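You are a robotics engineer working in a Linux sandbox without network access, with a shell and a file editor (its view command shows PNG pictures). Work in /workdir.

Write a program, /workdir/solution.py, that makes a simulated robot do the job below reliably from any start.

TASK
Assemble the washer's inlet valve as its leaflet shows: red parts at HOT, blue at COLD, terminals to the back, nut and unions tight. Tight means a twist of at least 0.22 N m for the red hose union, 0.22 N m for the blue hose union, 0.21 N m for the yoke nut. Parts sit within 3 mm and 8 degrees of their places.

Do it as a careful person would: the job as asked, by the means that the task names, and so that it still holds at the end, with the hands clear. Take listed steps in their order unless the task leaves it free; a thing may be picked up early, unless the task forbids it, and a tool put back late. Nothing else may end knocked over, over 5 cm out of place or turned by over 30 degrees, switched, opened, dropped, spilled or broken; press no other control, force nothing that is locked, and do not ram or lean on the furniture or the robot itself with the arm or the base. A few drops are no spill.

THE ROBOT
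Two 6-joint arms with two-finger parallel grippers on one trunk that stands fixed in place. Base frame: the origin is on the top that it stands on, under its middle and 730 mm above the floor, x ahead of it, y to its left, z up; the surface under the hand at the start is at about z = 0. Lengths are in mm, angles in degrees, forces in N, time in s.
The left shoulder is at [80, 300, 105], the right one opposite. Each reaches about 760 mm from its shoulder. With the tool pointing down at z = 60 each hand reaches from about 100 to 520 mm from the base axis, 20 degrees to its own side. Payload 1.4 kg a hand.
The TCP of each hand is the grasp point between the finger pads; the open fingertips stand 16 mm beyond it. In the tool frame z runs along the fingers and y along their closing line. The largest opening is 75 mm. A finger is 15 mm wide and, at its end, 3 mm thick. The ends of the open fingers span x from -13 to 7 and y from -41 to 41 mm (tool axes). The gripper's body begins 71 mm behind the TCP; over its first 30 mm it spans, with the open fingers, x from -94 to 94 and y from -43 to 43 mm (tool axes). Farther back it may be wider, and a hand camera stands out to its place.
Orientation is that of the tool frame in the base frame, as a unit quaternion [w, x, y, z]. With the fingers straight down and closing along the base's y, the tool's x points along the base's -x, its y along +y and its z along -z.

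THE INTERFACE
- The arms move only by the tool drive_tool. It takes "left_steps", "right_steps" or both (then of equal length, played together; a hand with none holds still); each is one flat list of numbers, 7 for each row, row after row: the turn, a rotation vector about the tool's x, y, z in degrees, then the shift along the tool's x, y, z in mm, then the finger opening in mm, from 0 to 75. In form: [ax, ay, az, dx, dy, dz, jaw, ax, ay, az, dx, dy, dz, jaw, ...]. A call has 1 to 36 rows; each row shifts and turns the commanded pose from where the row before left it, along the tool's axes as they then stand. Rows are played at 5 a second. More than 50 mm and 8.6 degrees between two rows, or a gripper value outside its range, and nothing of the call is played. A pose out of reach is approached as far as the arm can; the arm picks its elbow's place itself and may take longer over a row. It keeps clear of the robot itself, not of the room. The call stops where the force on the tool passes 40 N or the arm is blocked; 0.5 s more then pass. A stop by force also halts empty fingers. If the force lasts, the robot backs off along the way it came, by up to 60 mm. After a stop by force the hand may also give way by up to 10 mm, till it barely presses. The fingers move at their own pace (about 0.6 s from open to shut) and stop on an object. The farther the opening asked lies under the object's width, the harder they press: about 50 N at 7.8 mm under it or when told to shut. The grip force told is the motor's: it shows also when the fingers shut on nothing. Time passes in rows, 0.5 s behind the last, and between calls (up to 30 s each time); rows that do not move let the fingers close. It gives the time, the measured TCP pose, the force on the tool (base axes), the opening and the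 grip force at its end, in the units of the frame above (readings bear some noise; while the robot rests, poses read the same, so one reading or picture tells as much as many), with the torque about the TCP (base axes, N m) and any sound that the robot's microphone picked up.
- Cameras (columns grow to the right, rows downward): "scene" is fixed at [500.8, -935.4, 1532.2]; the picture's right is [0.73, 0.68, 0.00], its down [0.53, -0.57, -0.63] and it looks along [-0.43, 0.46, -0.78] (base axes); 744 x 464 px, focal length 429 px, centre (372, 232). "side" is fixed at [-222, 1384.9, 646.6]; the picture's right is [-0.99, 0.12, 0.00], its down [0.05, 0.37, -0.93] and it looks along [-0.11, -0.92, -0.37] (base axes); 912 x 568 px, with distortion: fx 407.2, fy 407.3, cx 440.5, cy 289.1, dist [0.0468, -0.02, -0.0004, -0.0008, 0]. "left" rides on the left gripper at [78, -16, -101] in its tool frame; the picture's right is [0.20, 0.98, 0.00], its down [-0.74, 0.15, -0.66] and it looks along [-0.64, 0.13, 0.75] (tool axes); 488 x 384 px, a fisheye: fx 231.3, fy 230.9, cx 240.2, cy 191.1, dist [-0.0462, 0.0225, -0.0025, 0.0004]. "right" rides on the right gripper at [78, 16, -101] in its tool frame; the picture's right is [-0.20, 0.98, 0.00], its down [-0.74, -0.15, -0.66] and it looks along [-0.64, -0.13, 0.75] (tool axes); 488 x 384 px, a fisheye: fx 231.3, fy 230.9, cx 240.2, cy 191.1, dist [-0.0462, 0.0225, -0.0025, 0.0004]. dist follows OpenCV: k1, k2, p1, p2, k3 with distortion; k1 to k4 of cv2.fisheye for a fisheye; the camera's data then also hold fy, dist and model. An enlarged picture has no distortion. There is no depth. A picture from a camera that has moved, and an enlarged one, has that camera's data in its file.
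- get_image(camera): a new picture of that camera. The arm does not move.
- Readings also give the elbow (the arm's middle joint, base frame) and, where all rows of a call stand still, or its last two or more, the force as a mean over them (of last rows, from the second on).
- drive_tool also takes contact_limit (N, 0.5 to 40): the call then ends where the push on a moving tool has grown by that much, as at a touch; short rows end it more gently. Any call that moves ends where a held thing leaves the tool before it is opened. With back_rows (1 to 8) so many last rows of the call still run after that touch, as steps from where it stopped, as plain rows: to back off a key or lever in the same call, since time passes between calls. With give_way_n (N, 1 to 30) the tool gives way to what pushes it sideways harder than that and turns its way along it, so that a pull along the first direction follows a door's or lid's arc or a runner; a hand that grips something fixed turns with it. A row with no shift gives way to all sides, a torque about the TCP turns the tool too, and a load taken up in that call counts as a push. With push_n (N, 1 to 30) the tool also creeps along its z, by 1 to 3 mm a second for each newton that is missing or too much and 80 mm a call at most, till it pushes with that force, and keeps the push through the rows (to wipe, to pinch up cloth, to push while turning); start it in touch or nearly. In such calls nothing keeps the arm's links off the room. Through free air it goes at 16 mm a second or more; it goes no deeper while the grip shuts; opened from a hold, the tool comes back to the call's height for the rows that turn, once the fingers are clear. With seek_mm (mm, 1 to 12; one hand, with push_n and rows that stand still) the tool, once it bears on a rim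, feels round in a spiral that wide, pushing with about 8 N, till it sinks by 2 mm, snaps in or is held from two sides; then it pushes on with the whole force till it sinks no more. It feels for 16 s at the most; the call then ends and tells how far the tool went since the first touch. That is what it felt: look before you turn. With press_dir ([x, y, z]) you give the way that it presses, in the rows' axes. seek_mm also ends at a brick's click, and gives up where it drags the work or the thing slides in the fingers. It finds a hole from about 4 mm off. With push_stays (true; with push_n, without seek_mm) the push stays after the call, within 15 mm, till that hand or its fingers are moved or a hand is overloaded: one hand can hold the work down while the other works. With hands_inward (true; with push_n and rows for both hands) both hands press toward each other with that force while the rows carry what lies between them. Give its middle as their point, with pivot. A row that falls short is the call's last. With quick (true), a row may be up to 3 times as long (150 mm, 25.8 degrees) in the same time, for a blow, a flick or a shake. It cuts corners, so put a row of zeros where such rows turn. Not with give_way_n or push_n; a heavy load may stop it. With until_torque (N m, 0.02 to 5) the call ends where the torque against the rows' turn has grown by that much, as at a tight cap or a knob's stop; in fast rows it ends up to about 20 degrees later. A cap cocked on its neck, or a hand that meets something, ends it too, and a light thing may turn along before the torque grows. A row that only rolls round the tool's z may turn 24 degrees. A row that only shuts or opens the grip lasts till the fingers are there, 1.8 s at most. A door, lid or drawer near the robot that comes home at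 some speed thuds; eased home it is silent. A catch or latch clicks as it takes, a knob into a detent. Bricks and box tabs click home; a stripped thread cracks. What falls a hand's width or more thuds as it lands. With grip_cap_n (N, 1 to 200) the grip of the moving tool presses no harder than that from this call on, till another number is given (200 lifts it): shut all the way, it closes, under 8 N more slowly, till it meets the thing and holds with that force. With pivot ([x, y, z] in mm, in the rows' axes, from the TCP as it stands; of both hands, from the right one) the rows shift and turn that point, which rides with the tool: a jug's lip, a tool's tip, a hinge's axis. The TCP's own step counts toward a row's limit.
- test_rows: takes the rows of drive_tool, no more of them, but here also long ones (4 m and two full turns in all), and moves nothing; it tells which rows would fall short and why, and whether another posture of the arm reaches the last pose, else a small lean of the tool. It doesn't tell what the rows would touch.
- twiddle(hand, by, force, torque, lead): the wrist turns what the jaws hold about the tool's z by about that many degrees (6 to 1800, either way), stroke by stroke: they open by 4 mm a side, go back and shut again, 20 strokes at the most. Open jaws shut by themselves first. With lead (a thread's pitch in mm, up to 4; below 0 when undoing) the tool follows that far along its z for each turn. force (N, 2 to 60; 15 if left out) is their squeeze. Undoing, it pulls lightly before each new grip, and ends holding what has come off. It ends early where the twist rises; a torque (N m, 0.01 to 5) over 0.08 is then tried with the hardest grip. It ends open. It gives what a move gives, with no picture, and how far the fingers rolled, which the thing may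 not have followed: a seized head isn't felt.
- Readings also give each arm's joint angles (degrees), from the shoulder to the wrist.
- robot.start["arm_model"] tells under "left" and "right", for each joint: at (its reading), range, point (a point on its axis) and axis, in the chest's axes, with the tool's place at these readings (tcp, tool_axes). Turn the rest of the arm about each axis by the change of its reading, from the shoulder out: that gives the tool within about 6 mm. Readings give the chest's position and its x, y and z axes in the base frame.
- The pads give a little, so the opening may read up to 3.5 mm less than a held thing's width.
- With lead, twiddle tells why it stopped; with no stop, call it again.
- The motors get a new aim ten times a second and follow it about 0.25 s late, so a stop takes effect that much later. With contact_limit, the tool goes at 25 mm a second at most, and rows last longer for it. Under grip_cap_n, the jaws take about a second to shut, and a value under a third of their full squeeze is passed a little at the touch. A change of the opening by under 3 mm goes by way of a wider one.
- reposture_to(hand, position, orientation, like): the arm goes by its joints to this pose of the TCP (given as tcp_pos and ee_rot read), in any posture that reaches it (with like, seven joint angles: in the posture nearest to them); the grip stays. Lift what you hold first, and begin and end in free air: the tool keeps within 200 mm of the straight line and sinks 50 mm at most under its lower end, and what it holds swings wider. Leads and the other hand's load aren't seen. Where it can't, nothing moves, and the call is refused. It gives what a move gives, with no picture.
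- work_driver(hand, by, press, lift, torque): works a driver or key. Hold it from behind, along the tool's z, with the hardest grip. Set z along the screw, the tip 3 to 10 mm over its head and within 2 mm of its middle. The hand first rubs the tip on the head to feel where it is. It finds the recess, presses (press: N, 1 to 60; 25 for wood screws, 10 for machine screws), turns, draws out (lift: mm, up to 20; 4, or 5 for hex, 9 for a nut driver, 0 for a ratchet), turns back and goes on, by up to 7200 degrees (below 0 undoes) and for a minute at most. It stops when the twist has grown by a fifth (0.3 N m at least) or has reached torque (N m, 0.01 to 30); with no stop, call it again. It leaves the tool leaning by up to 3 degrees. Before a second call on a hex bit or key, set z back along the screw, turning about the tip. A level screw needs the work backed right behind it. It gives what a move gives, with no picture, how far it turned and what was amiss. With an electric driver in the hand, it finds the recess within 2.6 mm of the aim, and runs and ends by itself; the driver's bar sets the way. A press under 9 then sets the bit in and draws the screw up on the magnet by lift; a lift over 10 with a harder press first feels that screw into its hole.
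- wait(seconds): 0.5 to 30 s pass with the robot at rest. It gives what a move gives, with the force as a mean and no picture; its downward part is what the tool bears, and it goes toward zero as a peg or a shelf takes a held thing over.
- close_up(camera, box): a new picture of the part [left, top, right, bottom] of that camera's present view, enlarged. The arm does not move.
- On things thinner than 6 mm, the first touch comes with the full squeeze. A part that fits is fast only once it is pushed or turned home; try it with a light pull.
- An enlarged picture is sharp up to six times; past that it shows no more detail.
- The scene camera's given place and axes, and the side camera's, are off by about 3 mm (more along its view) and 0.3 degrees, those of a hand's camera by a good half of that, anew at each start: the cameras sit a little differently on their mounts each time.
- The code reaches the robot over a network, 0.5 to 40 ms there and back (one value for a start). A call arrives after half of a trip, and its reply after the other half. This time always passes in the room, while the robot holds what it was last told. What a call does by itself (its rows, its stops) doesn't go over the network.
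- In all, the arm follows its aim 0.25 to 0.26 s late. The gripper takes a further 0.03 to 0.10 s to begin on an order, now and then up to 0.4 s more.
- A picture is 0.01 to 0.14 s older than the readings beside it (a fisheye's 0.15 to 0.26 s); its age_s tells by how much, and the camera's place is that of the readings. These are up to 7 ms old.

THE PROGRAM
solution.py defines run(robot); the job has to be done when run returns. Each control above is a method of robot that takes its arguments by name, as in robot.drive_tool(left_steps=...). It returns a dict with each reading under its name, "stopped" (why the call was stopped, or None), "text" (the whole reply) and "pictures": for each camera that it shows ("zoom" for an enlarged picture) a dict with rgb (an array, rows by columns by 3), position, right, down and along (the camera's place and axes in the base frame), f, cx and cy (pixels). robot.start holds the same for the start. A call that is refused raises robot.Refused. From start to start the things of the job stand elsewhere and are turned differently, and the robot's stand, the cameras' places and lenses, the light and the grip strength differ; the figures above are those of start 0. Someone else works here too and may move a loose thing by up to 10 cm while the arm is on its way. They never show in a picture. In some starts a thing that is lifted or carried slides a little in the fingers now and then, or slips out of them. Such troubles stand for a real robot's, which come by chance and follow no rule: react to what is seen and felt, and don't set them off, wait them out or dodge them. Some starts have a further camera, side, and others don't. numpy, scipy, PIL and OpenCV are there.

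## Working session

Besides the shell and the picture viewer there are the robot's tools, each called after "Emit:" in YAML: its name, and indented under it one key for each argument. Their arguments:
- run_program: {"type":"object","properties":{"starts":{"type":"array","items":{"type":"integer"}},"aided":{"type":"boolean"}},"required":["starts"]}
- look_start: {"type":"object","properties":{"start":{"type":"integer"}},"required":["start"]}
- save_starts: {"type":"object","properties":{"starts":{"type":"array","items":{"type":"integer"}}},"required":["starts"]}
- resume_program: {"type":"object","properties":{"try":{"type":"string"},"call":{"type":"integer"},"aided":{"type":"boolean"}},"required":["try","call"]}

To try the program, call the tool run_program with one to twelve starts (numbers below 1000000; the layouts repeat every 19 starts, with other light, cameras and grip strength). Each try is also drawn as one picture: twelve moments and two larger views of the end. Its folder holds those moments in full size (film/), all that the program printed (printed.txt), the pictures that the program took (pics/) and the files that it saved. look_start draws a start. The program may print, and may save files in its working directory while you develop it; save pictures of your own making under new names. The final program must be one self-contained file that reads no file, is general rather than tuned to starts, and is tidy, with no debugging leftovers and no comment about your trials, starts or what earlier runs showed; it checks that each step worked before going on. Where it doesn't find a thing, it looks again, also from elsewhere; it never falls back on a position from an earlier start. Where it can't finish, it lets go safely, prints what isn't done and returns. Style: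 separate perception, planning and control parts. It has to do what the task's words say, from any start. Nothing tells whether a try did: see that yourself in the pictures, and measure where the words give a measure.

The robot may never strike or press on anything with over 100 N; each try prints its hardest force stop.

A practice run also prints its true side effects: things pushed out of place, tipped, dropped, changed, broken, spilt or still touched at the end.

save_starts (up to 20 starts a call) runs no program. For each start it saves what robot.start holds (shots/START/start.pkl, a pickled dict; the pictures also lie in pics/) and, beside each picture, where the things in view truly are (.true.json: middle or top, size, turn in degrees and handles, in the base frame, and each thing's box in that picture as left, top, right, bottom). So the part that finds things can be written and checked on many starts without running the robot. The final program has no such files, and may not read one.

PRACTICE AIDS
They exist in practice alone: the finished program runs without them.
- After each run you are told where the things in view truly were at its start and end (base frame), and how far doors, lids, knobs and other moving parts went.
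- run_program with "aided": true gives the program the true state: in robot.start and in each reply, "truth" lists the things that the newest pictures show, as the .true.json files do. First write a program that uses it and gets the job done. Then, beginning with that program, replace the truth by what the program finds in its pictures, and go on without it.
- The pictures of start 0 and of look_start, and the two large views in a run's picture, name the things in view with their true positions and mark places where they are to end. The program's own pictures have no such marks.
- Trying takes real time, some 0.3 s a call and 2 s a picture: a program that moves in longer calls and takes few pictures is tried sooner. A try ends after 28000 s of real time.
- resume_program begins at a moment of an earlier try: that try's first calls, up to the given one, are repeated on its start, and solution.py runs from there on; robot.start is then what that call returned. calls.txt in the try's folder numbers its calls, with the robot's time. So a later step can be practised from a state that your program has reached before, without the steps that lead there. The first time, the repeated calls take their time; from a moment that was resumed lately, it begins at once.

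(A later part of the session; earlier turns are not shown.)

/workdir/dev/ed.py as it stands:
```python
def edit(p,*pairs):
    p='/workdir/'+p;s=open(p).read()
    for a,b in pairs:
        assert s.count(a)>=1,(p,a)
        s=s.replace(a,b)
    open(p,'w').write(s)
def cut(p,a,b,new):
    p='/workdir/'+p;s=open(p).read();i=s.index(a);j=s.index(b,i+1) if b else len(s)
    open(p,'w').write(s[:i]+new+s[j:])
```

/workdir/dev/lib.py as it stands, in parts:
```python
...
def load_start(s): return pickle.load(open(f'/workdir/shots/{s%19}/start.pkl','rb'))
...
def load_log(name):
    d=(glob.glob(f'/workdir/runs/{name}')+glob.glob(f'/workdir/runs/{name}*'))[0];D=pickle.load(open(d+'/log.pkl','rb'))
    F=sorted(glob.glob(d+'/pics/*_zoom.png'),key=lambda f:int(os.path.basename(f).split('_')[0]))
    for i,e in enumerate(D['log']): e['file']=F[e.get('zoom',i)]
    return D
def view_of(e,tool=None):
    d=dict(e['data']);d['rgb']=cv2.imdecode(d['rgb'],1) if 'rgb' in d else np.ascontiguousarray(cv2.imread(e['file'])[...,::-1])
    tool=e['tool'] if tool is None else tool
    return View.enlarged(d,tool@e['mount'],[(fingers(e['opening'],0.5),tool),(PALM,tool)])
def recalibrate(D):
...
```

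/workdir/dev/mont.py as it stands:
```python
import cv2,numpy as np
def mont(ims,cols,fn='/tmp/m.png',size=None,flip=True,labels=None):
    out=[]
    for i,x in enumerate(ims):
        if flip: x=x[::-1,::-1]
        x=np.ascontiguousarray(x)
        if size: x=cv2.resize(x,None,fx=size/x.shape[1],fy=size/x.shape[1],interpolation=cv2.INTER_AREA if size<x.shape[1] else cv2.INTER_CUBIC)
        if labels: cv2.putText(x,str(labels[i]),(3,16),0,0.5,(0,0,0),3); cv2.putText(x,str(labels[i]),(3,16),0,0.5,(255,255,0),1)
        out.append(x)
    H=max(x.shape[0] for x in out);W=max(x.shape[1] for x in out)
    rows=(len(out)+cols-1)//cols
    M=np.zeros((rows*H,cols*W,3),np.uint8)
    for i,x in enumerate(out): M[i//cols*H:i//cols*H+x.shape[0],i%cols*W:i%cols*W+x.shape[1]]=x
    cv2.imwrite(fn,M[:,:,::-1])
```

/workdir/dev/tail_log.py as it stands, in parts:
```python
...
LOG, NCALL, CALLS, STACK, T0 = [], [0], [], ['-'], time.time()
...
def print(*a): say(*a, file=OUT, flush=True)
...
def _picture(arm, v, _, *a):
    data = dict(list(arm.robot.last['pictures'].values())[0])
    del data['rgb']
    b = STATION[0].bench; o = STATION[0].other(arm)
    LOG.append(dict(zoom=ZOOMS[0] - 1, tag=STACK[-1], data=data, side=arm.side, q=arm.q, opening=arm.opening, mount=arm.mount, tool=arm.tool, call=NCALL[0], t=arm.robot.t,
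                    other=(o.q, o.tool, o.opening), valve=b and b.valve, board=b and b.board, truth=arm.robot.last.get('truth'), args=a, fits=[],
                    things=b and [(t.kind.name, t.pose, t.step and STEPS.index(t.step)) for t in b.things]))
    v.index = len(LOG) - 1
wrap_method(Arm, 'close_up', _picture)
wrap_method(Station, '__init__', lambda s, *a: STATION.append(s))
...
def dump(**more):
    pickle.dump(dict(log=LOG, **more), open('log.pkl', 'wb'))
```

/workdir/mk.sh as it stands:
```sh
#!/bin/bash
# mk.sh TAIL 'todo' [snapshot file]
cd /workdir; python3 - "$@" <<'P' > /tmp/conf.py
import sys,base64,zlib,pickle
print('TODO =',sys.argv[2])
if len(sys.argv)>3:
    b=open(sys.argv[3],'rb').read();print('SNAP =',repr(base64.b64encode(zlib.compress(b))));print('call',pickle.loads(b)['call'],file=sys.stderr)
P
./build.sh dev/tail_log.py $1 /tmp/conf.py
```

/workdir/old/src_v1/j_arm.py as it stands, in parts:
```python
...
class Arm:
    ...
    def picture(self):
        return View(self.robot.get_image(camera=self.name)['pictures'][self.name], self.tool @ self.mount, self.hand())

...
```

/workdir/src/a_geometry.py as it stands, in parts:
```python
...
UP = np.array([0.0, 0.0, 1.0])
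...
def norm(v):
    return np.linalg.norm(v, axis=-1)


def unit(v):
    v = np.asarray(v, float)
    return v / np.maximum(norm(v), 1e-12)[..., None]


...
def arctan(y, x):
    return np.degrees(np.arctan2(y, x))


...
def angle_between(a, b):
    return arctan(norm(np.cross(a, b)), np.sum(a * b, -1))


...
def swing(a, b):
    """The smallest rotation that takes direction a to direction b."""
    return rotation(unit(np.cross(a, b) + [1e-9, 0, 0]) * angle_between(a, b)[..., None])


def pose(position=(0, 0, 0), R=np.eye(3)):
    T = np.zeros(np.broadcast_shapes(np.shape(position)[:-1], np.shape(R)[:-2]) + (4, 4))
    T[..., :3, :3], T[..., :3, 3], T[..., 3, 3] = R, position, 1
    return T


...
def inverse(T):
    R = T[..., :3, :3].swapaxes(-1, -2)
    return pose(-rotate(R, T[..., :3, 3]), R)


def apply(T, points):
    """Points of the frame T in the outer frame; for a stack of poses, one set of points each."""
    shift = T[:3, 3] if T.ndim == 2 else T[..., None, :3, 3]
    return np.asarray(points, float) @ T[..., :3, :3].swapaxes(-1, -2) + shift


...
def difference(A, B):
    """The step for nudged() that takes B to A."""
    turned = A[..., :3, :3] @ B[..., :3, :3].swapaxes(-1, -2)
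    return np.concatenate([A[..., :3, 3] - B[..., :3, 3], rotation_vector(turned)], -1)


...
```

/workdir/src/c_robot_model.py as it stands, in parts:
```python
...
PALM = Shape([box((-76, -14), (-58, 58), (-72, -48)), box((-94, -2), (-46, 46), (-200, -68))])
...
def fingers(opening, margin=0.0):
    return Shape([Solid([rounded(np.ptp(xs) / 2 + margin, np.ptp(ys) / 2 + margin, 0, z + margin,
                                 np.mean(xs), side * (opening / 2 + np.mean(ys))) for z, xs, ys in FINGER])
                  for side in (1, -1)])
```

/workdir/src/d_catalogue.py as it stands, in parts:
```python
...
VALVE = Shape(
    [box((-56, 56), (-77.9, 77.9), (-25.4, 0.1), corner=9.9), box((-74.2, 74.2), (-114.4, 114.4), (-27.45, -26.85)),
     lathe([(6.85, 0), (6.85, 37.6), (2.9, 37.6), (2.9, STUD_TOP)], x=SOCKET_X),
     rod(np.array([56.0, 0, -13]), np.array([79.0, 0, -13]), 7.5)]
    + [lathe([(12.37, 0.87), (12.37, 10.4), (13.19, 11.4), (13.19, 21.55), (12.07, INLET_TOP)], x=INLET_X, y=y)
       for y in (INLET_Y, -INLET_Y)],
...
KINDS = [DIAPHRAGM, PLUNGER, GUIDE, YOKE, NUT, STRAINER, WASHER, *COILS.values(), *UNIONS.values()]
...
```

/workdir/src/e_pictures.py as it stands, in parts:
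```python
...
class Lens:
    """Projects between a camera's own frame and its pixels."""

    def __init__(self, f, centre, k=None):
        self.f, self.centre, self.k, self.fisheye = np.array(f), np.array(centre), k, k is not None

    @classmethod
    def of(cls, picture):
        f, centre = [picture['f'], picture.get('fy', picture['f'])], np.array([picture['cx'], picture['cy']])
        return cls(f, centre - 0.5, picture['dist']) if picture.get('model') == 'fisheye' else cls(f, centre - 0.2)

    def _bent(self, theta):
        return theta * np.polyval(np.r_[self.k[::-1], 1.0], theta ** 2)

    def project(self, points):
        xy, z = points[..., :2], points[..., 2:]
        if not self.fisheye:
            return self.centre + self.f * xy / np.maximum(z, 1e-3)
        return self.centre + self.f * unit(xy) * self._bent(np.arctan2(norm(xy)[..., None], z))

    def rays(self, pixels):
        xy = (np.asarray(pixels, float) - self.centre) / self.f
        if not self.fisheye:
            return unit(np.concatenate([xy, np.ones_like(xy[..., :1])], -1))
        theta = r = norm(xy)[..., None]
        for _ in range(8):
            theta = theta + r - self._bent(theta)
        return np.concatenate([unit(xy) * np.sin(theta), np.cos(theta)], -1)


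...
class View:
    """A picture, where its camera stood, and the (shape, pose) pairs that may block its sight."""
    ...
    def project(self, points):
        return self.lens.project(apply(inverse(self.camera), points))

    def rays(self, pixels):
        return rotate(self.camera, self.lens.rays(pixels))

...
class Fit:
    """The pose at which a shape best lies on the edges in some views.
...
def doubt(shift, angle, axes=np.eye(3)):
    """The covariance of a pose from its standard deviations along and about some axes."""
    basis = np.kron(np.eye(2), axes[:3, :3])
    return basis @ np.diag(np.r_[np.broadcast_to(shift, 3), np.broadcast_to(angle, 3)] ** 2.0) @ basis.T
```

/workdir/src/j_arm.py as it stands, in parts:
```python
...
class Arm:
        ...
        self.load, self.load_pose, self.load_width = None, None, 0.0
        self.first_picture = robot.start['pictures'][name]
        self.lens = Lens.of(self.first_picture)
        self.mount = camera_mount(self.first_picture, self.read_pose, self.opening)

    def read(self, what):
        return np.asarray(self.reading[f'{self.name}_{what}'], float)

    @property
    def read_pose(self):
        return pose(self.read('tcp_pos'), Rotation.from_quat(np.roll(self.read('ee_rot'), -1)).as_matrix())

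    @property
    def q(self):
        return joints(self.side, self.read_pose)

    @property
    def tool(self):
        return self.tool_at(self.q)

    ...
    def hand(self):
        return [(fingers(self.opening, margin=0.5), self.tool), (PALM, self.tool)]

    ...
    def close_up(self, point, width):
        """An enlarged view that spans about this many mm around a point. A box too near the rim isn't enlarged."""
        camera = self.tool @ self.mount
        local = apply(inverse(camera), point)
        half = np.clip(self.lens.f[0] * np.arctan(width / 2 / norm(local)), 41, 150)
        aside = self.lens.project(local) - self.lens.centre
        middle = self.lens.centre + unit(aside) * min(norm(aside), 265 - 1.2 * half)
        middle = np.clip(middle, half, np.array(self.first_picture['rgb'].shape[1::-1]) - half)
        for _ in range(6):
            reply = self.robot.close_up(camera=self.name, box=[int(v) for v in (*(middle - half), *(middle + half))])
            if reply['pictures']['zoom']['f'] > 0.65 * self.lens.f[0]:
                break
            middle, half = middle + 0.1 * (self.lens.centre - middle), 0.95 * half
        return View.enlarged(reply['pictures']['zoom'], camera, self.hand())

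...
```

```bash
cd /workdir/dev; export OMP_NUM_THREADS=1 OPENBLAS_NUM_THREADS=1; cat > w20.py <<'E'
from lib import *
L=Lens.of(load_start(5)['pictures']['left'])
rows=[]
for name in ('035_start5','035_start18','035_start2','035_start14'):
  D=load_log(name)
  for i,e in enumerate(D['log'][:92]):
    point,width=e['args'];camera=e['tool']@e['mount'];local=apply(inverse(camera),point)
    half = np.clip(L.f[0] * np.arctan(width / 2 / norm(local)), 41, 150)
    aside = L.project(local) - L.centre
    middle = L.centre + unit(aside) * min(norm(aside), 265 - 1.2 * half)
    middle = np.clip(middle, half, np.array([488,384]) - half)
    d=e['data'];im=cv2.imread(e['file']);h,w=im.shape[:2]
    R=Lens.of(d).rays([[0,0],[w,h],[w,0],[0,h]]);span=max(angle_between(R[0],R[1]),angle_between(R[2],R[3]))
    want=np.degrees(2*half*2**.5/231)
    cor=L.rays(middle+half*np.array([[-1,-1],[1,1],[1,-1],[-1,1]]))
    rows.append((span/want,round(half),*(middle-L.centre).round(),round(d['f']),round(d['cx']),round(d['cy']),w,h,round(span),round(want),round(max(angle_between(cor,UP)))))
rows.sort();rows=np.array(rows)
np.set_printoptions(linewidth=200,threshold=100000)
print(len(rows),(rows[:,0]>1.3).sum());print(rows[rows[:,0]>1.1][::3]);ok=rows[rows[:,0]<1.1];print(ok[np.argsort(-ok[:,-1])][:10])
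E
python w20.py
```

```text
368 70
[[   1.1    41.    -84.     25.   1102.    697.    109.    488.    488.     32.     29.     35.  ]
 [   1.1    41.    -97.     -9.   1057.    756.    294.    488.    488.     32.     29.     37.  ]
 [   1.1    41.     16.    -91.   1076.    156.    731.    488.    488.     32.     29.     36.  ]
 [   1.11   83.     27.    -86.    471.    160.    496.    488.    488.     65.     58.     51.  ]
 [   1.11   75.     -8.   -100.    516.    275.    546.    488.    488.     59.     53.     49.  ]
 [   1.12   84.     -6.   -107.    431.    267.    533.    488.    488.     66.     59.     54.  ]
 [   1.12   41.    -99.    -17.   1034.    760.    343.    488.    488.     32.     29.     38.  ]
 [   1.12   41.    -90.    -30.   1060.    718.    416.    488.    488.     32.     29.     37.  ]
 [   1.13   78.     -5.   -110.    462.    263.    552.    488.    488.     62.     55.     52.  ]
 [   1.13   79.     -5.   -112.    453.    264.    553.    488.    488.     63.     55.     53.  ]
 [   1.13   41.    -12.   -106.   1001.    315.    784.    488.    488.     33.     29.     40.  ]
 [   1.14   85.     22.   -105.    412.    180.    526.    488.    488.     68.     60.     56.  ]
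 [   1.14   80.   -120.     -2.    423.    564.    251.    488.    488.     64.     56.     55.  ]
 [   1.14   83.     92.    -53.    424.    -16.    407.    488.    488.     67.     58.     57.  ]
 [   1.15   41.    116.     14.    961.   -320.    170.    488.    488.     33.     29.     42.  ]
 [   1.15   75.    -14.   -116.    465.    294.    574.    488.    488.     61.     53.     54.  ]
 [   1.16   79.     25.   -111.    433.    167.    551.    488.    488.     64.     56.     55.  ]
 [   1.16   84.    -36.   -107.    398.    355.    530.    488.    488.     68.     59.     57.  ]
 [   1.16   41.     82.    -79.    985.   -174.    658.    488.    488.     33.     29.     43.  ]
 [   1.17   76.    123.     15.    440.    -89.    199.    488.    488.     62.     53.     55.  ]
 [   1.17   41.    -23.   -114.    942.    365.    803.    488.    488.     34.     29.     42.  ]
 [   1.18   98.   -103.    -93.    225.    482.    482.    488.    488.     81.     69.     70.  ]
 [   1.18   41.   -106.    -36.    958.    771.    438.    488.    488.     34.     29.     42.  ]
 [   1.19   52.    100.    -54.    730.   -154.    475.    488.    488.     43.     36.     47.  ]
 [   1.2    72.   -131.     13.    438.    605.    202.    488.    488.     60.     51.     56.  ]
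 [   1.2    73.    146.      2.    399.   -129.    241.    488.    488.     62.     51.     59.  ]
 [   1.2    41.    -28.   -119.    901.    392.    811.    488.    488.     35.     29.     44.  ]
 [   1.2    41.     88.    -88.    918.   -191.    685.    488.    488.     35.     29.     46.  ]
 [   1.2    41.    -99.    -61.    934.    734.    556.    488.    488.     35.     29.     44.  ]
 [   1.21   41.     95.    -78.    916.   -220.    635.    488.    488.     35.     29.     46.  ]
 [   1.21   95.    -89.    -95.    225.    482.    482.    488.    488.     81.     67.     67.  ]
 [   1.22   41.    100.    -71.    914.   -236.    600.    488.    488.     35.     29.     46.  ]
 [   1.22   92.    104.    -97.    231.     -7.    495.    488.    488.     78.     64.     69.  ]
 [   1.22   80.   -129.    -32.    359.    566.    342.    488.    488.     69.     56.     61.  ]
 [   1.23   41.   -152.     -1.    752.    889.    254.    488.    488.     35.     29.     50.  ]
 [   1.23   78.    152.     -5.    339.   -111.    262.    488.    488.     68.     55.     62.  ]
 [   1.23   89.   -108.   -101.    234.    501.    501.    488.    488.     77.     63.     70.  ]
 [   1.24   97.     92.    -78.    217.     23.    465.    488.    488.     84.     68.     66.  ]
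 [   1.24   41.   -104.     75.    874.    740.   -112.    488.    488.     36.     29.     47.  ]
 [   1.24   41.    -10.   -150.    756.    292.    879.    488.    488.     36.     29.     50.  ]
 [   1.25   87.   -117.   -103.    236.    506.    506.    488.    488.     76.     61.     71.  ]
 [   1.25  104.     64.    -87.    204.     50.    437.    488.    488.     91.     73.     65.  ]
 [   1.26   88.    126.    -97.    232.     -9.    497.    488.    488.     78.     62.     72.  ]
 [   1.26   41.    133.    -36.    818.   -342.    423.    488.    488.     36.     29.     48.  ]
 [   1.26   41.    -90.   -102.    833.    670.    723.    488.    488.     36.     29.     49.  ]
 [   1.27   41.     20.   -150.    744.    156.    874.    488.    488.     37.     29.     51.  ]
 [   1.28   94.   -108.    -76.    217.    465.    465.    488.    488.     84.     66.     67.  ]
 [   1.28   41.    134.    -44.    794.   -336.    456.    488.    488.     37.     29.     49.  ]
 [   1.29   41.     25.   -149.    736.    134.    869.    488.    488.     37.     29.     51.  ]
 [   1.29   73.   -163.     -6.    326.    624.    265.    488.    488.     66.     51.     63.  ]
 [   1.3    41.   -140.    -38.    758.    842.    425.    488.    488.     37.     29.     50.  ]
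 [   1.31   88.    110.    -84.    226.      4.    484.    488.    488.     80.     61.     67.  ]
 [   1.32   41.   -151.    -29.    713.    864.    380.    488.    488.     38.     29.     52.  ]
 [   1.33   41.   -132.     62.    750.    807.    -31.    488.    488.     38.     29.     51.  ]
 [   1.34   82.     95.   -108.    233.    -12.    500.    488.    488.     77.     58.     66.  ]
 [   1.35   41.   -118.    -98.    721.    749.    668.    488.    488.     39.     29.     54.  ]
 [   1.35   87.   -141.    -77.    222.    476.    476.    488.    488.     82.     61.     71.  ]
 [   1.37   41.   -123.    -96.    700.    760.    654.    488.    488.     39.     29.     54.  ]
 [   1.38   41.     52.   -150.    677.     27.    838.    488.    488.     40.     29.     54.  ]
 [   1.39   41.    148.    -59.    676.   -337.    497.    488.    488.     40.     29.     54.  ]
 [   1.39   41.   -127.    -96.    678.    765.    646.    488.    488.     40.     29.     55.  ]
 [   1.41   41.   -166.     39.    608.    863.     86.    488.    488.     41.     29.     57.  ]
 [   1.43   41.   -134.    -95.    642.    774.    629.    488.    488.     41.     29.     56.  ]
 [   1.44   41.    -68.   -150.    632.    521.    816.    488.    488.     41.     29.     56.  ]
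 [   1.45   41.    174.    -39.    571.   -372.    406.    488.    488.     42.     29.     58.  ]
 [   1.46   41.     77.   -150.    615.    -54.    809.    488.    488.     42.     29.     57.  ]
 [   1.48   41.    -83.   -150.    592.    566.    799.    488.    488.     43.     29.     58.  ]
 [   1.51   41.    189.    -32.    499.   -375.    370.    488.    488.     43.     29.     61.  ]
 [   1.54   41.   -155.    -90.    542.    792.    576.    488.    488.     44.     29.     60.  ]
 [   1.59   41.    172.    -77.    491.   -321.    516.    488.    488.     46.     29.     62.  ]
 [   1.69   81.   -146.    -35.    198.    424.    424.    488.    488.     96.     57.     65.  ]
 [   2.     41.   -158.   -136.    297.    636.    636.    488.    488.     58.     29.     68.  ]
 [   2.16   41.    168.   -116.    278.   -109.    597.    488.    488.     62.     29.     67.  ]
 [   2.62   41.    195.    -59.    239.    -24.    512.    488.    488.     75.     29.     65.  ]]
[[  1.09 114.   -40.   -76.   287.   353.   432.   488.   488.    88.    80.    62.  ]
 [  1.09 121.    -9.   -70.   290.   270.   406.   488.   488.    92.    85.    59.  ]
 [  1.09 121.    -8.   -70.   289.   269.   405.   488.   488.    92.    85.    59.  ]
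 [  1.09 116.     8.   -75.   308.   226.   419.   488.   488.    88.    81.    58.  ]
 [  1.09 115.     9.   -75.   308.   223.   420.   488.   488.    88.    81.    58.  ]
 [  1.09 122.     6.   -68.   286.   231.   400.   488.   488.    93.    86.    58.  ]
 [  1.09 116.    -7.   -74.   306.   267.   418.   488.   488.    89.    82.    58.  ]
 [  1.09 116.     7.   -75.   308.   226.   419.   488.   488.    88.    81.    58.  ]
 [  1.09 116.    -7.   -75.   306.   267.   419.   488.   488.    89.    81.    58.  ]
 [  1.09 115.    -9.   -75.   307.   271.   421.   488.   488.    88.    81.    58.  ]]
```

```bash
cd /workdir; sed -n '/    def behind/,/^class EdgeSearch/p' src/e_pictures.py; cat src/a_geometry.py
```

```text
    def behind(self, blockers):
        view = copy(self)
        view.blockers = self.blockers + blockers
        return view

    def project(self, points):
        return self.lens.project(apply(inverse(self.camera), points))

    def rays(self, pixels):
        return rotate(self.camera, self.lens.rays(pixels))

    def on_level(self, pixels, z):
        rays = self.rays(pixels)
        return self.eye + rays * (z - self.eye[2]) / np.minimum(rays[..., 2:], -1e-3)

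    def scale(self, point):
        """Pixels per mm at a point."""
        return self.lens.f[0] / norm(point - self.eye)

    def shows(self, points):
        pixels = np.clip(np.round(self.project(points)), 0, np.array(self.valid.shape[::-1]) - 1).astype(int)
        seen = (self.valid[pixels[:, 1], pixels[:, 0]] > 0) & ((points - self.eye) @ self.camera[:3, 2] > 10)
        for shape, T in self.blockers:
            back = inverse(T)
            seen[seen] = ~shape.hides(apply(back, self.eye), apply(back, points[seen]))
        return seen

    def outline(self, shape, T, spacing):
        """The visible edges of a shape: points, their pixels, normals there, and lengths in pixels."""
        points, tangents, lengths = shape.edges(apply(inverse(T), self.eye), spacing)
        points, tangents = apply(T, points), rotate(T, tangents)
        seen = self.shows(points)
        pixels = self.project(points[seen])
        along = (self.project(points[seen] + 0.01 * tangents[seen]) - pixels) / 0.01
        return points[seen], pixels, unit(along) @ [[0, 1], [-1, 0]], norm(along) * lengths[seen]

    def edges_across(self, pixels, normals, reach):
        """Along each normal: where edges lie, and how clear each is, from 0 to 1."""
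        blur = 0.7 if reach < 5 else 1.2
        if blur not in self._gradients:
            self._gradients[blur] = colour_gradients(lab_colours(self.rgb), blur)
        step = np.clip(reach / 10, 0.25, 1.0)
        offsets = np.arange(-2 * reach, 2 * reach + step, step)
        x, y = np.float32(pixels.T[..., None] + offsets * normals.T[..., None])
        gx, gy = (cv2.remap(g, x, y, cv2.INTER_CUBIC) for g in self._gradients[blur])
        nx, ny = np.float32(normals.T[..., None, None])
        across = norm(gx * nx + gy * ny) * cv2.remap(self.valid, x, y, cv2.INTER_NEAREST)
        strength = np.maximum(across - norm(gy * nx - gx * ny), 0)[:, 1:-1]
        before, here, after = across[:, :-2], across[:, 1:-1], across[:, 2:]
        peak = (here > before) & (here >= after)
        places = offsets[1:-1] + peak * step * (before - after) / np.minimum(2 * (before + after - 2 * here), -1e-6)
        return places, peak * clarity(strength)


class EdgeSearch:
from collections import Counter, namedtuple
from copy import copy
from functools import cached_property, lru_cache

import cv2
import numpy as np
from scipy.optimize import least_squares
from scipy.spatial.transform import Rotation

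# =============================================================================
# Geometry: poses are 4 x 4 matrices, singly or in stacks; units are mm and degrees
# =============================================================================

UP = np.array([0.0, 0.0, 1.0])
DOWN = np.diag([-1.0, 1.0, -1.0])
RANDOM = np.random.default_rng(0)


def norm(v):
    return np.linalg.norm(v, axis=-1)


def unit(v):
    v = np.asarray(v, float)
    return v / np.maximum(norm(v), 1e-12)[..., None]


def sin(degrees):
    return np.sin(np.radians(degrees))


def cos(degrees):
    return np.cos(np.radians(degrees))


def arctan(y, x):
    return np.degrees(np.arctan2(y, x))


def wrap(degrees, period=360.0):
    return (degrees + period / 2) % period - period / 2


def heading(v):
    return arctan(v[..., 1], v[..., 0])


def angle_between(a, b):
    return arctan(norm(np.cross(a, b)), np.sum(a * b, -1))


def rotation(vector):
    angle = norm(vector)[..., None, None]
    K = np.cross(np.eye(3), unit(vector)[..., None, :])
    return np.eye(3) + sin(angle) * K + (1 - cos(angle)) * K @ K


def rotation_vector(R):
    return Rotation.from_matrix(R.reshape(-1, 3, 3)).as_rotvec(degrees=True).reshape(R.shape[:-1])


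def turn(axis, degrees):
    """The rotation about 'x', 'y' or 'z'."""
    return rotation(np.multiply.outer(degrees, np.eye(3)['xyz'.index(axis)]))


def swing(a, b):
    """The smallest rotation that takes direction a to direction b."""
    return rotation(unit(np.cross(a, b) + [1e-9, 0, 0]) * angle_between(a, b)[..., None])


def pose(position=(0, 0, 0), R=np.eye(3)):
    T = np.zeros(np.broadcast_shapes(np.shape(position)[:-1], np.shape(R)[:-2]) + (4, 4))
    T[..., :3, :3], T[..., :3, 3], T[..., 3, 3] = R, position, 1
    return T


def spin(degrees):
    return pose(R=turn('z', degrees))


def rotate(R, vector):
    return (R[..., :3, :3] @ np.asarray(vector, float)[..., None])[..., 0]


def inverse(T):
    R = T[..., :3, :3].swapaxes(-1, -2)
    return pose(-rotate(R, T[..., :3, 3]), R)


def apply(T, points):
    """Points of the frame T in the outer frame; for a stack of poses, one set of points each."""
    shift = T[:3, 3] if T.ndim == 2 else T[..., None, :3, 3]
    return np.asarray(points, float) @ T[..., :3, :3].swapaxes(-1, -2) + shift


def shifted(T, shift):
    return pose(shift) @ T


def raised(T, height):
    return shifted(T, np.multiply.outer(height, UP))


def nudged(T, step):
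    """T after a step (shift, rotation vector) along the outer axes, turned about its own origin."""
    return pose(T[..., :3, 3] + step[..., :3], rotation(step[..., 3:]) @ T[..., :3, :3])


def difference(A, B):
    """The step for nudged() that takes B to A."""
    turned = A[..., :3, :3] @ B[..., :3, :3].swapaxes(-1, -2)
    return np.concatenate([A[..., :3, 3] - B[..., :3, 3], rotation_vector(turned)], -1)


def upright(T):
    """T with its z axis set to the vertical."""
    return pose(T[..., :3, 3], swing(T[..., :3, 2], UP) @ T[..., :3, :3])


def tilt(T):
    return angle_between(T[..., :3, 2], UP)


def grid(*ranges):
    return [values.ravel() for values in np.meshgrid(*ranges)]


def hand_axes(yaw, lean, cant=0.0):
    """The tool pointing down, leant towards a heading and canted about that heading."""
    return turn('z', yaw) @ turn('y', -np.asarray(lean)) @ turn('x', cant) @ DOWN
```

```bash
cd /workdir/dev; export OMP_NUM_THREADS=1 OPENBLAS_NUM_THREADS=1; cat > w22.py <<'E'
from lib import *
D=load_log('035_start2');out=[];t=time.time()
KN={k.name:k for k in KINDS}
for i,e in enumerate(D['log']):
    if i%4: continue
    for name,T,cam,score,idx in e['fits'][-1:]:
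        if name=='valve' and i>15: continue
        v=view_of(e);shape=VALVE if name=='valve' else KN[name].shape
        corr=cam[:3,3]-v.eye
        if norm(corr)>1e-3 or len(idx)>1:
            f=Fit(VALVE,e['valve'],[v],doubt(1.5,.3),(3,1.5,.8,.5));name='anchor'
        else: f=Fit(shape,T,[v],doubt(1.5,2))
        out.append((i,name,f.pose,f.score,v.valid.shape))
print(time.time()-t)
if len(sys.argv)>1:
    for a,b in zip(pickle.load(open('/tmp/old.pkl','rb')),out): print(a[0],a[1],round(a[3],2),round(b[3],2),difference(a[2],b[2]),a[4])
else: pickle.dump(out,open('/tmp/old.pkl','wb'))
E
python w22.py; python - <<'E'
from ed import *
cut('src/e_pictures.py','''    @classmethod
    def enlarged(''','''    @property
    def eye''','''    @classmethod
    def enlarged(cls, picture, camera, blockers, axis, half_angle):
        """The view of an enlarged picture, as if the camera had been turned to look along an axis."""
        R, size = swing(UP, axis), 600
        lens = Lens(np.full(2, size / 2 / np.tan(half_angle)), np.full(2, size / 2))
        pixels = np.float32([[0, 0], [size, 0], [size, size], [0, size]]) / 2 + size / 4
        warp = cv2.getPerspectiveTransform(np.float32(Lens.of(picture).project(lens.rays(pixels) @ R.T)), pixels)
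        rgb = cv2.warpPerspective(picture['rgb'], warp, (size, size), flags=cv2.INTER_CUBIC, borderMode=cv2.BORDER_REPLICATE)
        valid = cv2.warpPerspective(np.ones(picture['rgb'].shape[:2], np.uint8), warp, (size, size))
        return cls(rgb, lens, camera @ pose(R=R), blockers, valid)

''')
edit('src/j_arm.py',("View.enlarged(reply['pictures']['zoom'], camera, self.hand())","View.enlarged(reply['pictures']['zoom'], camera, self.hand(), self.lens.rays(middle), 1.22 * half / self.lens.f[0])"))
edit('dev/lib.py',("""    return View.enlarged(d,tool@e['mount'],[(fingers(e['opening'],0.5),tool),(PALM,tool)])""",
"""    if 'aimed' not in e:
        L=Lens([231.,231.],[240.,191.],[-0.0462,0.0225,-0.0025,0.0004]);point,width=e['args'];local=apply(inverse(e['tool']@e['mount']),point)
        half=np.clip(L.f[0]*np.arctan(width/2/norm(local)),41,150);aside=L.project(local)-L.centre
        middle=np.clip(L.centre+unit(aside)*min(norm(aside),265-1.2*half),half,np.array([488,384])-half);e['aimed']=L.rays(middle),1.22*half/231
    return View.enlarged(d,tool@e['mount'],[(fingers(e['opening'],0.5),tool),(PALM,tool)],*e['aimed'])"""))
E
python w22.py cmp | head -70
```

```text
4.2392659187316895
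4.623964548110962
0 valve 0.79 0.78 [ 0.04 -0.04 -0.04 -0.03 -0.02 -0.01] (469, 662)
4 valve 0.89 0.88 [-0.   -0.   -0.01 -0.   -0.01 -0.  ] (459, 621)
8 valve 0.23 0.25 [-0.43  0.5   0.16 -0.55 -0.04  0.05] (472, 663)
12 valve 0.72 0.7 [ 0.01 -0.02  0.01 -0.01  0.04 -0.01] (469, 610)
20 coil yoke 0.89 0.86 [ 0.    0.01 -0.01 -0.   -0.17  0.  ] (561, 471)
24 hose washer 0.75 0.78 [-0.02 -0.08 -0.17  0.05 -0.01 -0.25] (557, 496)
28 plunger 0.73 0.74 [ 0.03 -0.04 -0.03 -0.04 -0.01  0.01] (486, 519)
40 yoke nut 0.56 0.55 [-0.13 -0.1  -0.14  0.22  0.18 -0.17] (565, 491)
68 red hose union 0.65 0.56 [ 0.   -0.09 -0.58  0.11 -0.06  0.52] (632, 484)
92 diaphragm 0.9 0.88 [-0.02  0.02  0.03  0.03  0.   -0.01] (471, 585)
96 anchor 0.62 0.6 [ 0.   -0.02  0.01 -0.01 -0.02 -0.  ] (486, 526)
100 anchor 0.6 0.59 [-0.01  0.02 -0.01  0.   -0.02  0.02] (482, 546)
104 plunger 0.7 0.7 [-0.01 -0.    0.01  0.01 -0.   -0.04] (486, 505)
108 anchor 0.23 0.23 [-0.05  0.05  0.37  0.15 -0.1  -0.04] (487, 507)
112 anchor 0.73 0.72 [ 0.    0.   -0.01 -0.01 -0.   -0.  ] (478, 563)
116 plunger guide 0.81 0.8 [-0.   -0.01 -0.01  0.01  0.01 -0.06] (487, 510)
120 anchor 0.73 0.72 [ 0.01 -0.   -0.01  0.01 -0.01  0.  ] (488, 514)
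124 anchor 0.6 0.59 [ 0.    0.   -0.01 -0.   -0.01 -0.  ] (487, 516)
128 anchor 0.62 0.61 [-0. -0.  0. -0.  0. -0.] (487, 516)
132 anchor 0.6 0.59 [-0.   -0.    0.01  0.01 -0.    0.  ] (487, 516)
136 anchor 0.59 0.58 [-0.04 -0.    0.04  0.02 -0.01  0.  ] (487, 516)
140 anchor 0.61 0.6 [-0.03  0.    0.06  0.02  0.   -0.01] (487, 516)
144 anchor 0.61 0.61 [-0.    0.   -0.01  0.   -0.01 -0.  ] (487, 517)
148 anchor 0.51 0.5 [-0.02  0.    0.02  0.01 -0.   -0.  ] (487, 516)
152 anchor 0.6 0.59 [-0.03 -0.    0.02  0.02 -0.02  0.  ] (487, 517)
156 anchor 0.61 0.6 [ 0.01 -0.   -0.    0.01 -0.   -0.  ] (487, 517)
160 anchor 0.6 0.6 [-0.01 -0.    0.02  0.01 -0.01 -0.  ] (487, 517)
164 anchor 0.61 0.61 [-0. -0.  0.  0. -0.  0.] (487, 517)
168 anchor 0.53 0.52 [-0.01 -0.   -0.02  0.   -0.02 -0.  ] (487, 517)
172 anchor 0.61 0.6 [ 0.    0.   -0.01 -0.   -0.   -0.  ] (487, 517)
176 anchor 0.62 0.62 [-0.    0.    0.01 -0.    0.   -0.  ] (487, 517)
180 anchor 0.53 0.51 [-0.01  0.    0.01  0.01 -0.02 -0.  ] (487, 517)
184 anchor 0.6 0.59 [-0.04  0.    0.03  0.02 -0.03 -0.  ] (487, 517)
188 anchor 0.61 0.6 [ 0.    0.   -0.    0.01 -0.01 -0.01] (487, 517)
192 anchor 0.53 0.51 [-0.01  0.01  0.04  0.02 -0.01 -0.  ] (487, 517)
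196 anchor 0.58 0.57 [-0.01 -0.    0.01  0.   -0.   -0.  ] (487, 517)
200 anchor 0.62 0.62 [-0.02  0.    0.03 -0.    0.01  0.  ] (487, 517)
204 anchor 0.53 0.51 [-0.01  0.    0.02  0.01 -0.01  0.  ] (487, 517)
208 anchor 0.6 0.59 [-0.01 -0.   -0.    0.01 -0.01 -0.  ] (487, 517)
212 anchor 0.6 0.6 [ 0.   -0.   -0.01  0.   -0.01 -0.  ] (487, 517)
216 anchor 0.52 0.5 [-0.01 -0.    0.01  0.01 -0.01 -0.01] (487, 517)
220 anchor 0.54 0.51 [-0.    0.   -0.    0.01 -0.02 -0.  ] (487, 517)
224 anchor 0.5 0.49 [-0.01 -0.   -0.    0.01 -0.02 -0.01] (487, 517)
228 anchor 0.59 0.58 [-0.02 -0.    0.04  0.02 -0.01 -0.02] (487, 517)
232 anchor 0.62 0.62 [ 0.   -0.   -0.    0.01 -0.01 -0.  ] (487, 517)
236 anchor 0.52 0.5 [ 0.   -0.   -0.01  0.   -0.01 -0.01] (487, 517)
240 anchor 0.58 0.58 [-0.02 -0.    0.02  0.03 -0.04 -0.01] (487, 518)
244 anchor 0.53 0.53 [-0.05 -0.02  0.02  0.03 -0.04  0.01] (487, 518)
248 anchor 0.56 0.55 [-0.01 -0.01 -0.    0.02 -0.03 -0.01] (487, 518)
252 anchor 0.59 0.58 [-0.01 -0.   -0.    0.01 -0.02 -0.  ] (487, 518)
256 anchor 0.57 0.57 [-0.01 -0.   -0.01  0.01 -0.02 -0.  ] (487, 518)
260 anchor 0.6 0.6 [-0.01  0.    0.    0.   -0.02 -0.01] (487, 518)
264 anchor 0.57 0.55 [ 0.   -0.   -0.03  0.02 -0.04 -0.  ] (487, 518)
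268 anchor 0.55 0.54 [-0.03 -0.    0.02  0.02 -0.02 -0.01] (487, 518)
272 anchor 0.57 0.56 [-0.01  0.   -0.    0.01 -0.02 -0.01] (487, 518)
276 anchor 0.6 0.58 [-0.   -0.   -0.    0.   -0.01 -0.  ] (487, 518)
280 anchor 0.59 0.58 [-0.04  0.    0.04  0.01 -0.01 -0.  ] (486, 519)
284 anchor 0.58 0.56 [-0.01  0.01  0.01  0.   -0.02 -0.01] (486, 519)
288 anchor 0.6 0.58 [-0.02  0.    0.02  0.01 -0.01 -0.  ] (486, 519)
292 anchor 0.61 0.59 [-0.02 -0.    0.01  0.   -0.01 -0.01] (486, 519)
296 anchor 0.59 0.58 [-0.02 -0.   -0.   -0.   -0.01 -0.  ] (486, 519)
300 plunger guide 0.77 0.76 [-0.    0.   -0.    0.    0.01 -0.11] (485, 521)
304 anchor 0.7 0.63 [-0.25  0.39  0.23  0.02 -0.02  0.01] (597, 512)
308 anchor 0.67 0.62 [-0.13  0.24  0.13  0.02  0.02  0.02] (564, 535)
312 strainer 0.57 0.56 [-0.02  0.02  0.02  0.06  0.02 -0.05] (486, 508)
316 anchor 0.66 0.64 [-0.   -0.    0.01 -0.01 -0.   -0.01] (485, 523)
324 hose washer 0.84 0.84 [-0.    0.01  0.01 -0.    0.01  0.04] (487, 501)
328 anchor 0.66 0.66 [ 0.05 -0.05 -0.08 -0.03 -0.02 -0.02] (487, 515)
332 anchor 0.62 0.6 [ 0.01 -0.01 -0.   -0.   -0.   -0.01] (481, 537)
```

```bash
cd /workdir/dev; export OMP_NUM_THREADS=1 OPENBLAS_NUM_THREADS=1; python - <<'E'
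from ed import *
edit('src/e_pictures.py',('''        R, size = swing(UP, axis), 600
        lens = Lens(np.full(2, size / 2 / np.tan(half_angle)), np.full(2, size / 2))
''','''        R, f = swing(UP, axis), 0.97 * picture['f'] / axis[2] ** 1.5
        size = int(2 * f * np.tan(half_angle))
        lens = Lens([f, f], [size / 2, size / 2])
'''))
edit('dev/tail_log.py',("    v.index = len(LOG) - 1\n","    v.index = len(LOG) - 1; LOG[-1]['aimed'] = (inverse(arm.tool @ arm.mount) @ v.camera)[:3, 2], np.arctan(v.lens.centre[0] / v.lens.f[0])\n"))
E
python w22.py cmp | awk 'NR<14 || NR>60' ; cd ..; python dev/lint.py 2>&1 | tail; ./mk.sh dev/x6.py '{}'
```

```text
4.494916915893555
0 valve 0.79 0.8 [-0.04  0.02  0.04  0.02  0.01  0.01] (469, 662)
4 valve 0.89 0.89 [ 0.01  0.01  0.   -0.   -0.01  0.  ] (459, 621)
8 valve 0.23 0.28 [-0.24  0.68 -0.13 -1.28 -0.26 -0.59] (472, 663)
12 valve 0.72 0.73 [ 0.    0.03 -0.02  0.01 -0.02  0.01] (469, 610)
20 coil yoke 0.89 0.89 [ 0.01  0.07  0.08  0.04 -0.13  0.  ] (561, 471)
24 hose washer 0.75 0.76 [ 0.01  0.09  0.15 -0.08 -0.04  0.01] (557, 496)
28 plunger 0.73 0.74 [ 0.01  0.02  0.02  0.03 -0.03 -0.  ] (486, 519)
40 yoke nut 0.56 0.56 [ 0.11  0.12  0.11 -0.25 -0.11  0.04] (565, 491)
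68 red hose union 0.65 0.64 [ 0.06  0.07  0.31 -0.04 -0.04  0.14] (632, 484)
92 diaphragm 0.9 0.9 [-0.   -0.   -0.   -0.01  0.02 -0.02] (471, 585)
96 anchor 0.62 0.62 [ 0.    0.   -0.    0.01  0.01 -0.  ] (486, 526)
100 anchor 0.6 0.6 [-0.01 -0.03  0.01 -0.01  0.01  0.  ] (482, 546)
292 anchor 0.61 0.61 [-0.01  0.    0.02  0.01 -0.    0.  ] (486, 519)
296 anchor 0.59 0.61 [ 0.01 -0.01 -0.02 -0.   -0.01  0.  ] (486, 519)
300 plunger guide 0.77 0.78 [-0.    0.   -0.   -0.    0.01  0.01] (485, 521)
304 anchor 0.7 0.67 [-0.13  0.17  0.11 -0.01 -0.    0.  ] (597, 512)
308 anchor 0.67 0.66 [-0.01 -0.01 -0.    0.    0.01 -0.01] (564, 535)
312 strainer 0.57 0.58 [ 0.01 -0.01  0.01 -0.   -0.06 -0.04] (486, 508)
316 anchor 0.66 0.67 [-0.01  0.    0.01 -0.   -0.   -0.  ] (485, 523)
324 hose washer 0.84 0.84 [ 0.   -0.   -0.   -0.01  0.01 -0.  ] (487, 501)
328 anchor 0.66 0.67 [ 0.02 -0.03 -0.05 -0.03 -0.01 -0.01] (487, 515)
332 anchor 0.62 0.63 [-0.    0.    0.02  0.   -0.    0.  ] (481, 537)
336 anchor 0.72 0.74 [ 0.02  0.03 -0.02  0.    0.01 -0.  ] (599, 565)
340 anchor 0.74 0.74 [-0.01 -0.01  0.01 -0.    0.01  0.  ] (627, 542)
344 anchor 0.71 0.73 [ 0.02  0.01  0.   -0.01  0.01  0.  ] (610, 553)
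348 anchor 0.72 0.73 [ 0.04  0.06 -0.02 -0.    0.    0.01] (619, 550)
352 anchor 0.28 0.29 [ 0.15  0.4  -0.23  0.   -0.06 -0.25] (606, 563)
356 anchor 0.68 0.69 [ 0.07  0.17 -0.1   0.01  0.    0.01] (602, 554)
360 anchor 0.68 0.69 [ 0.02  0.05 -0.03 -0.    0.   -0.  ] (599, 558)
undefined set()
unused ['trial', 'CALLS', '_']
  unused in trials ['trial']
attrs []
2248 solution.py
```

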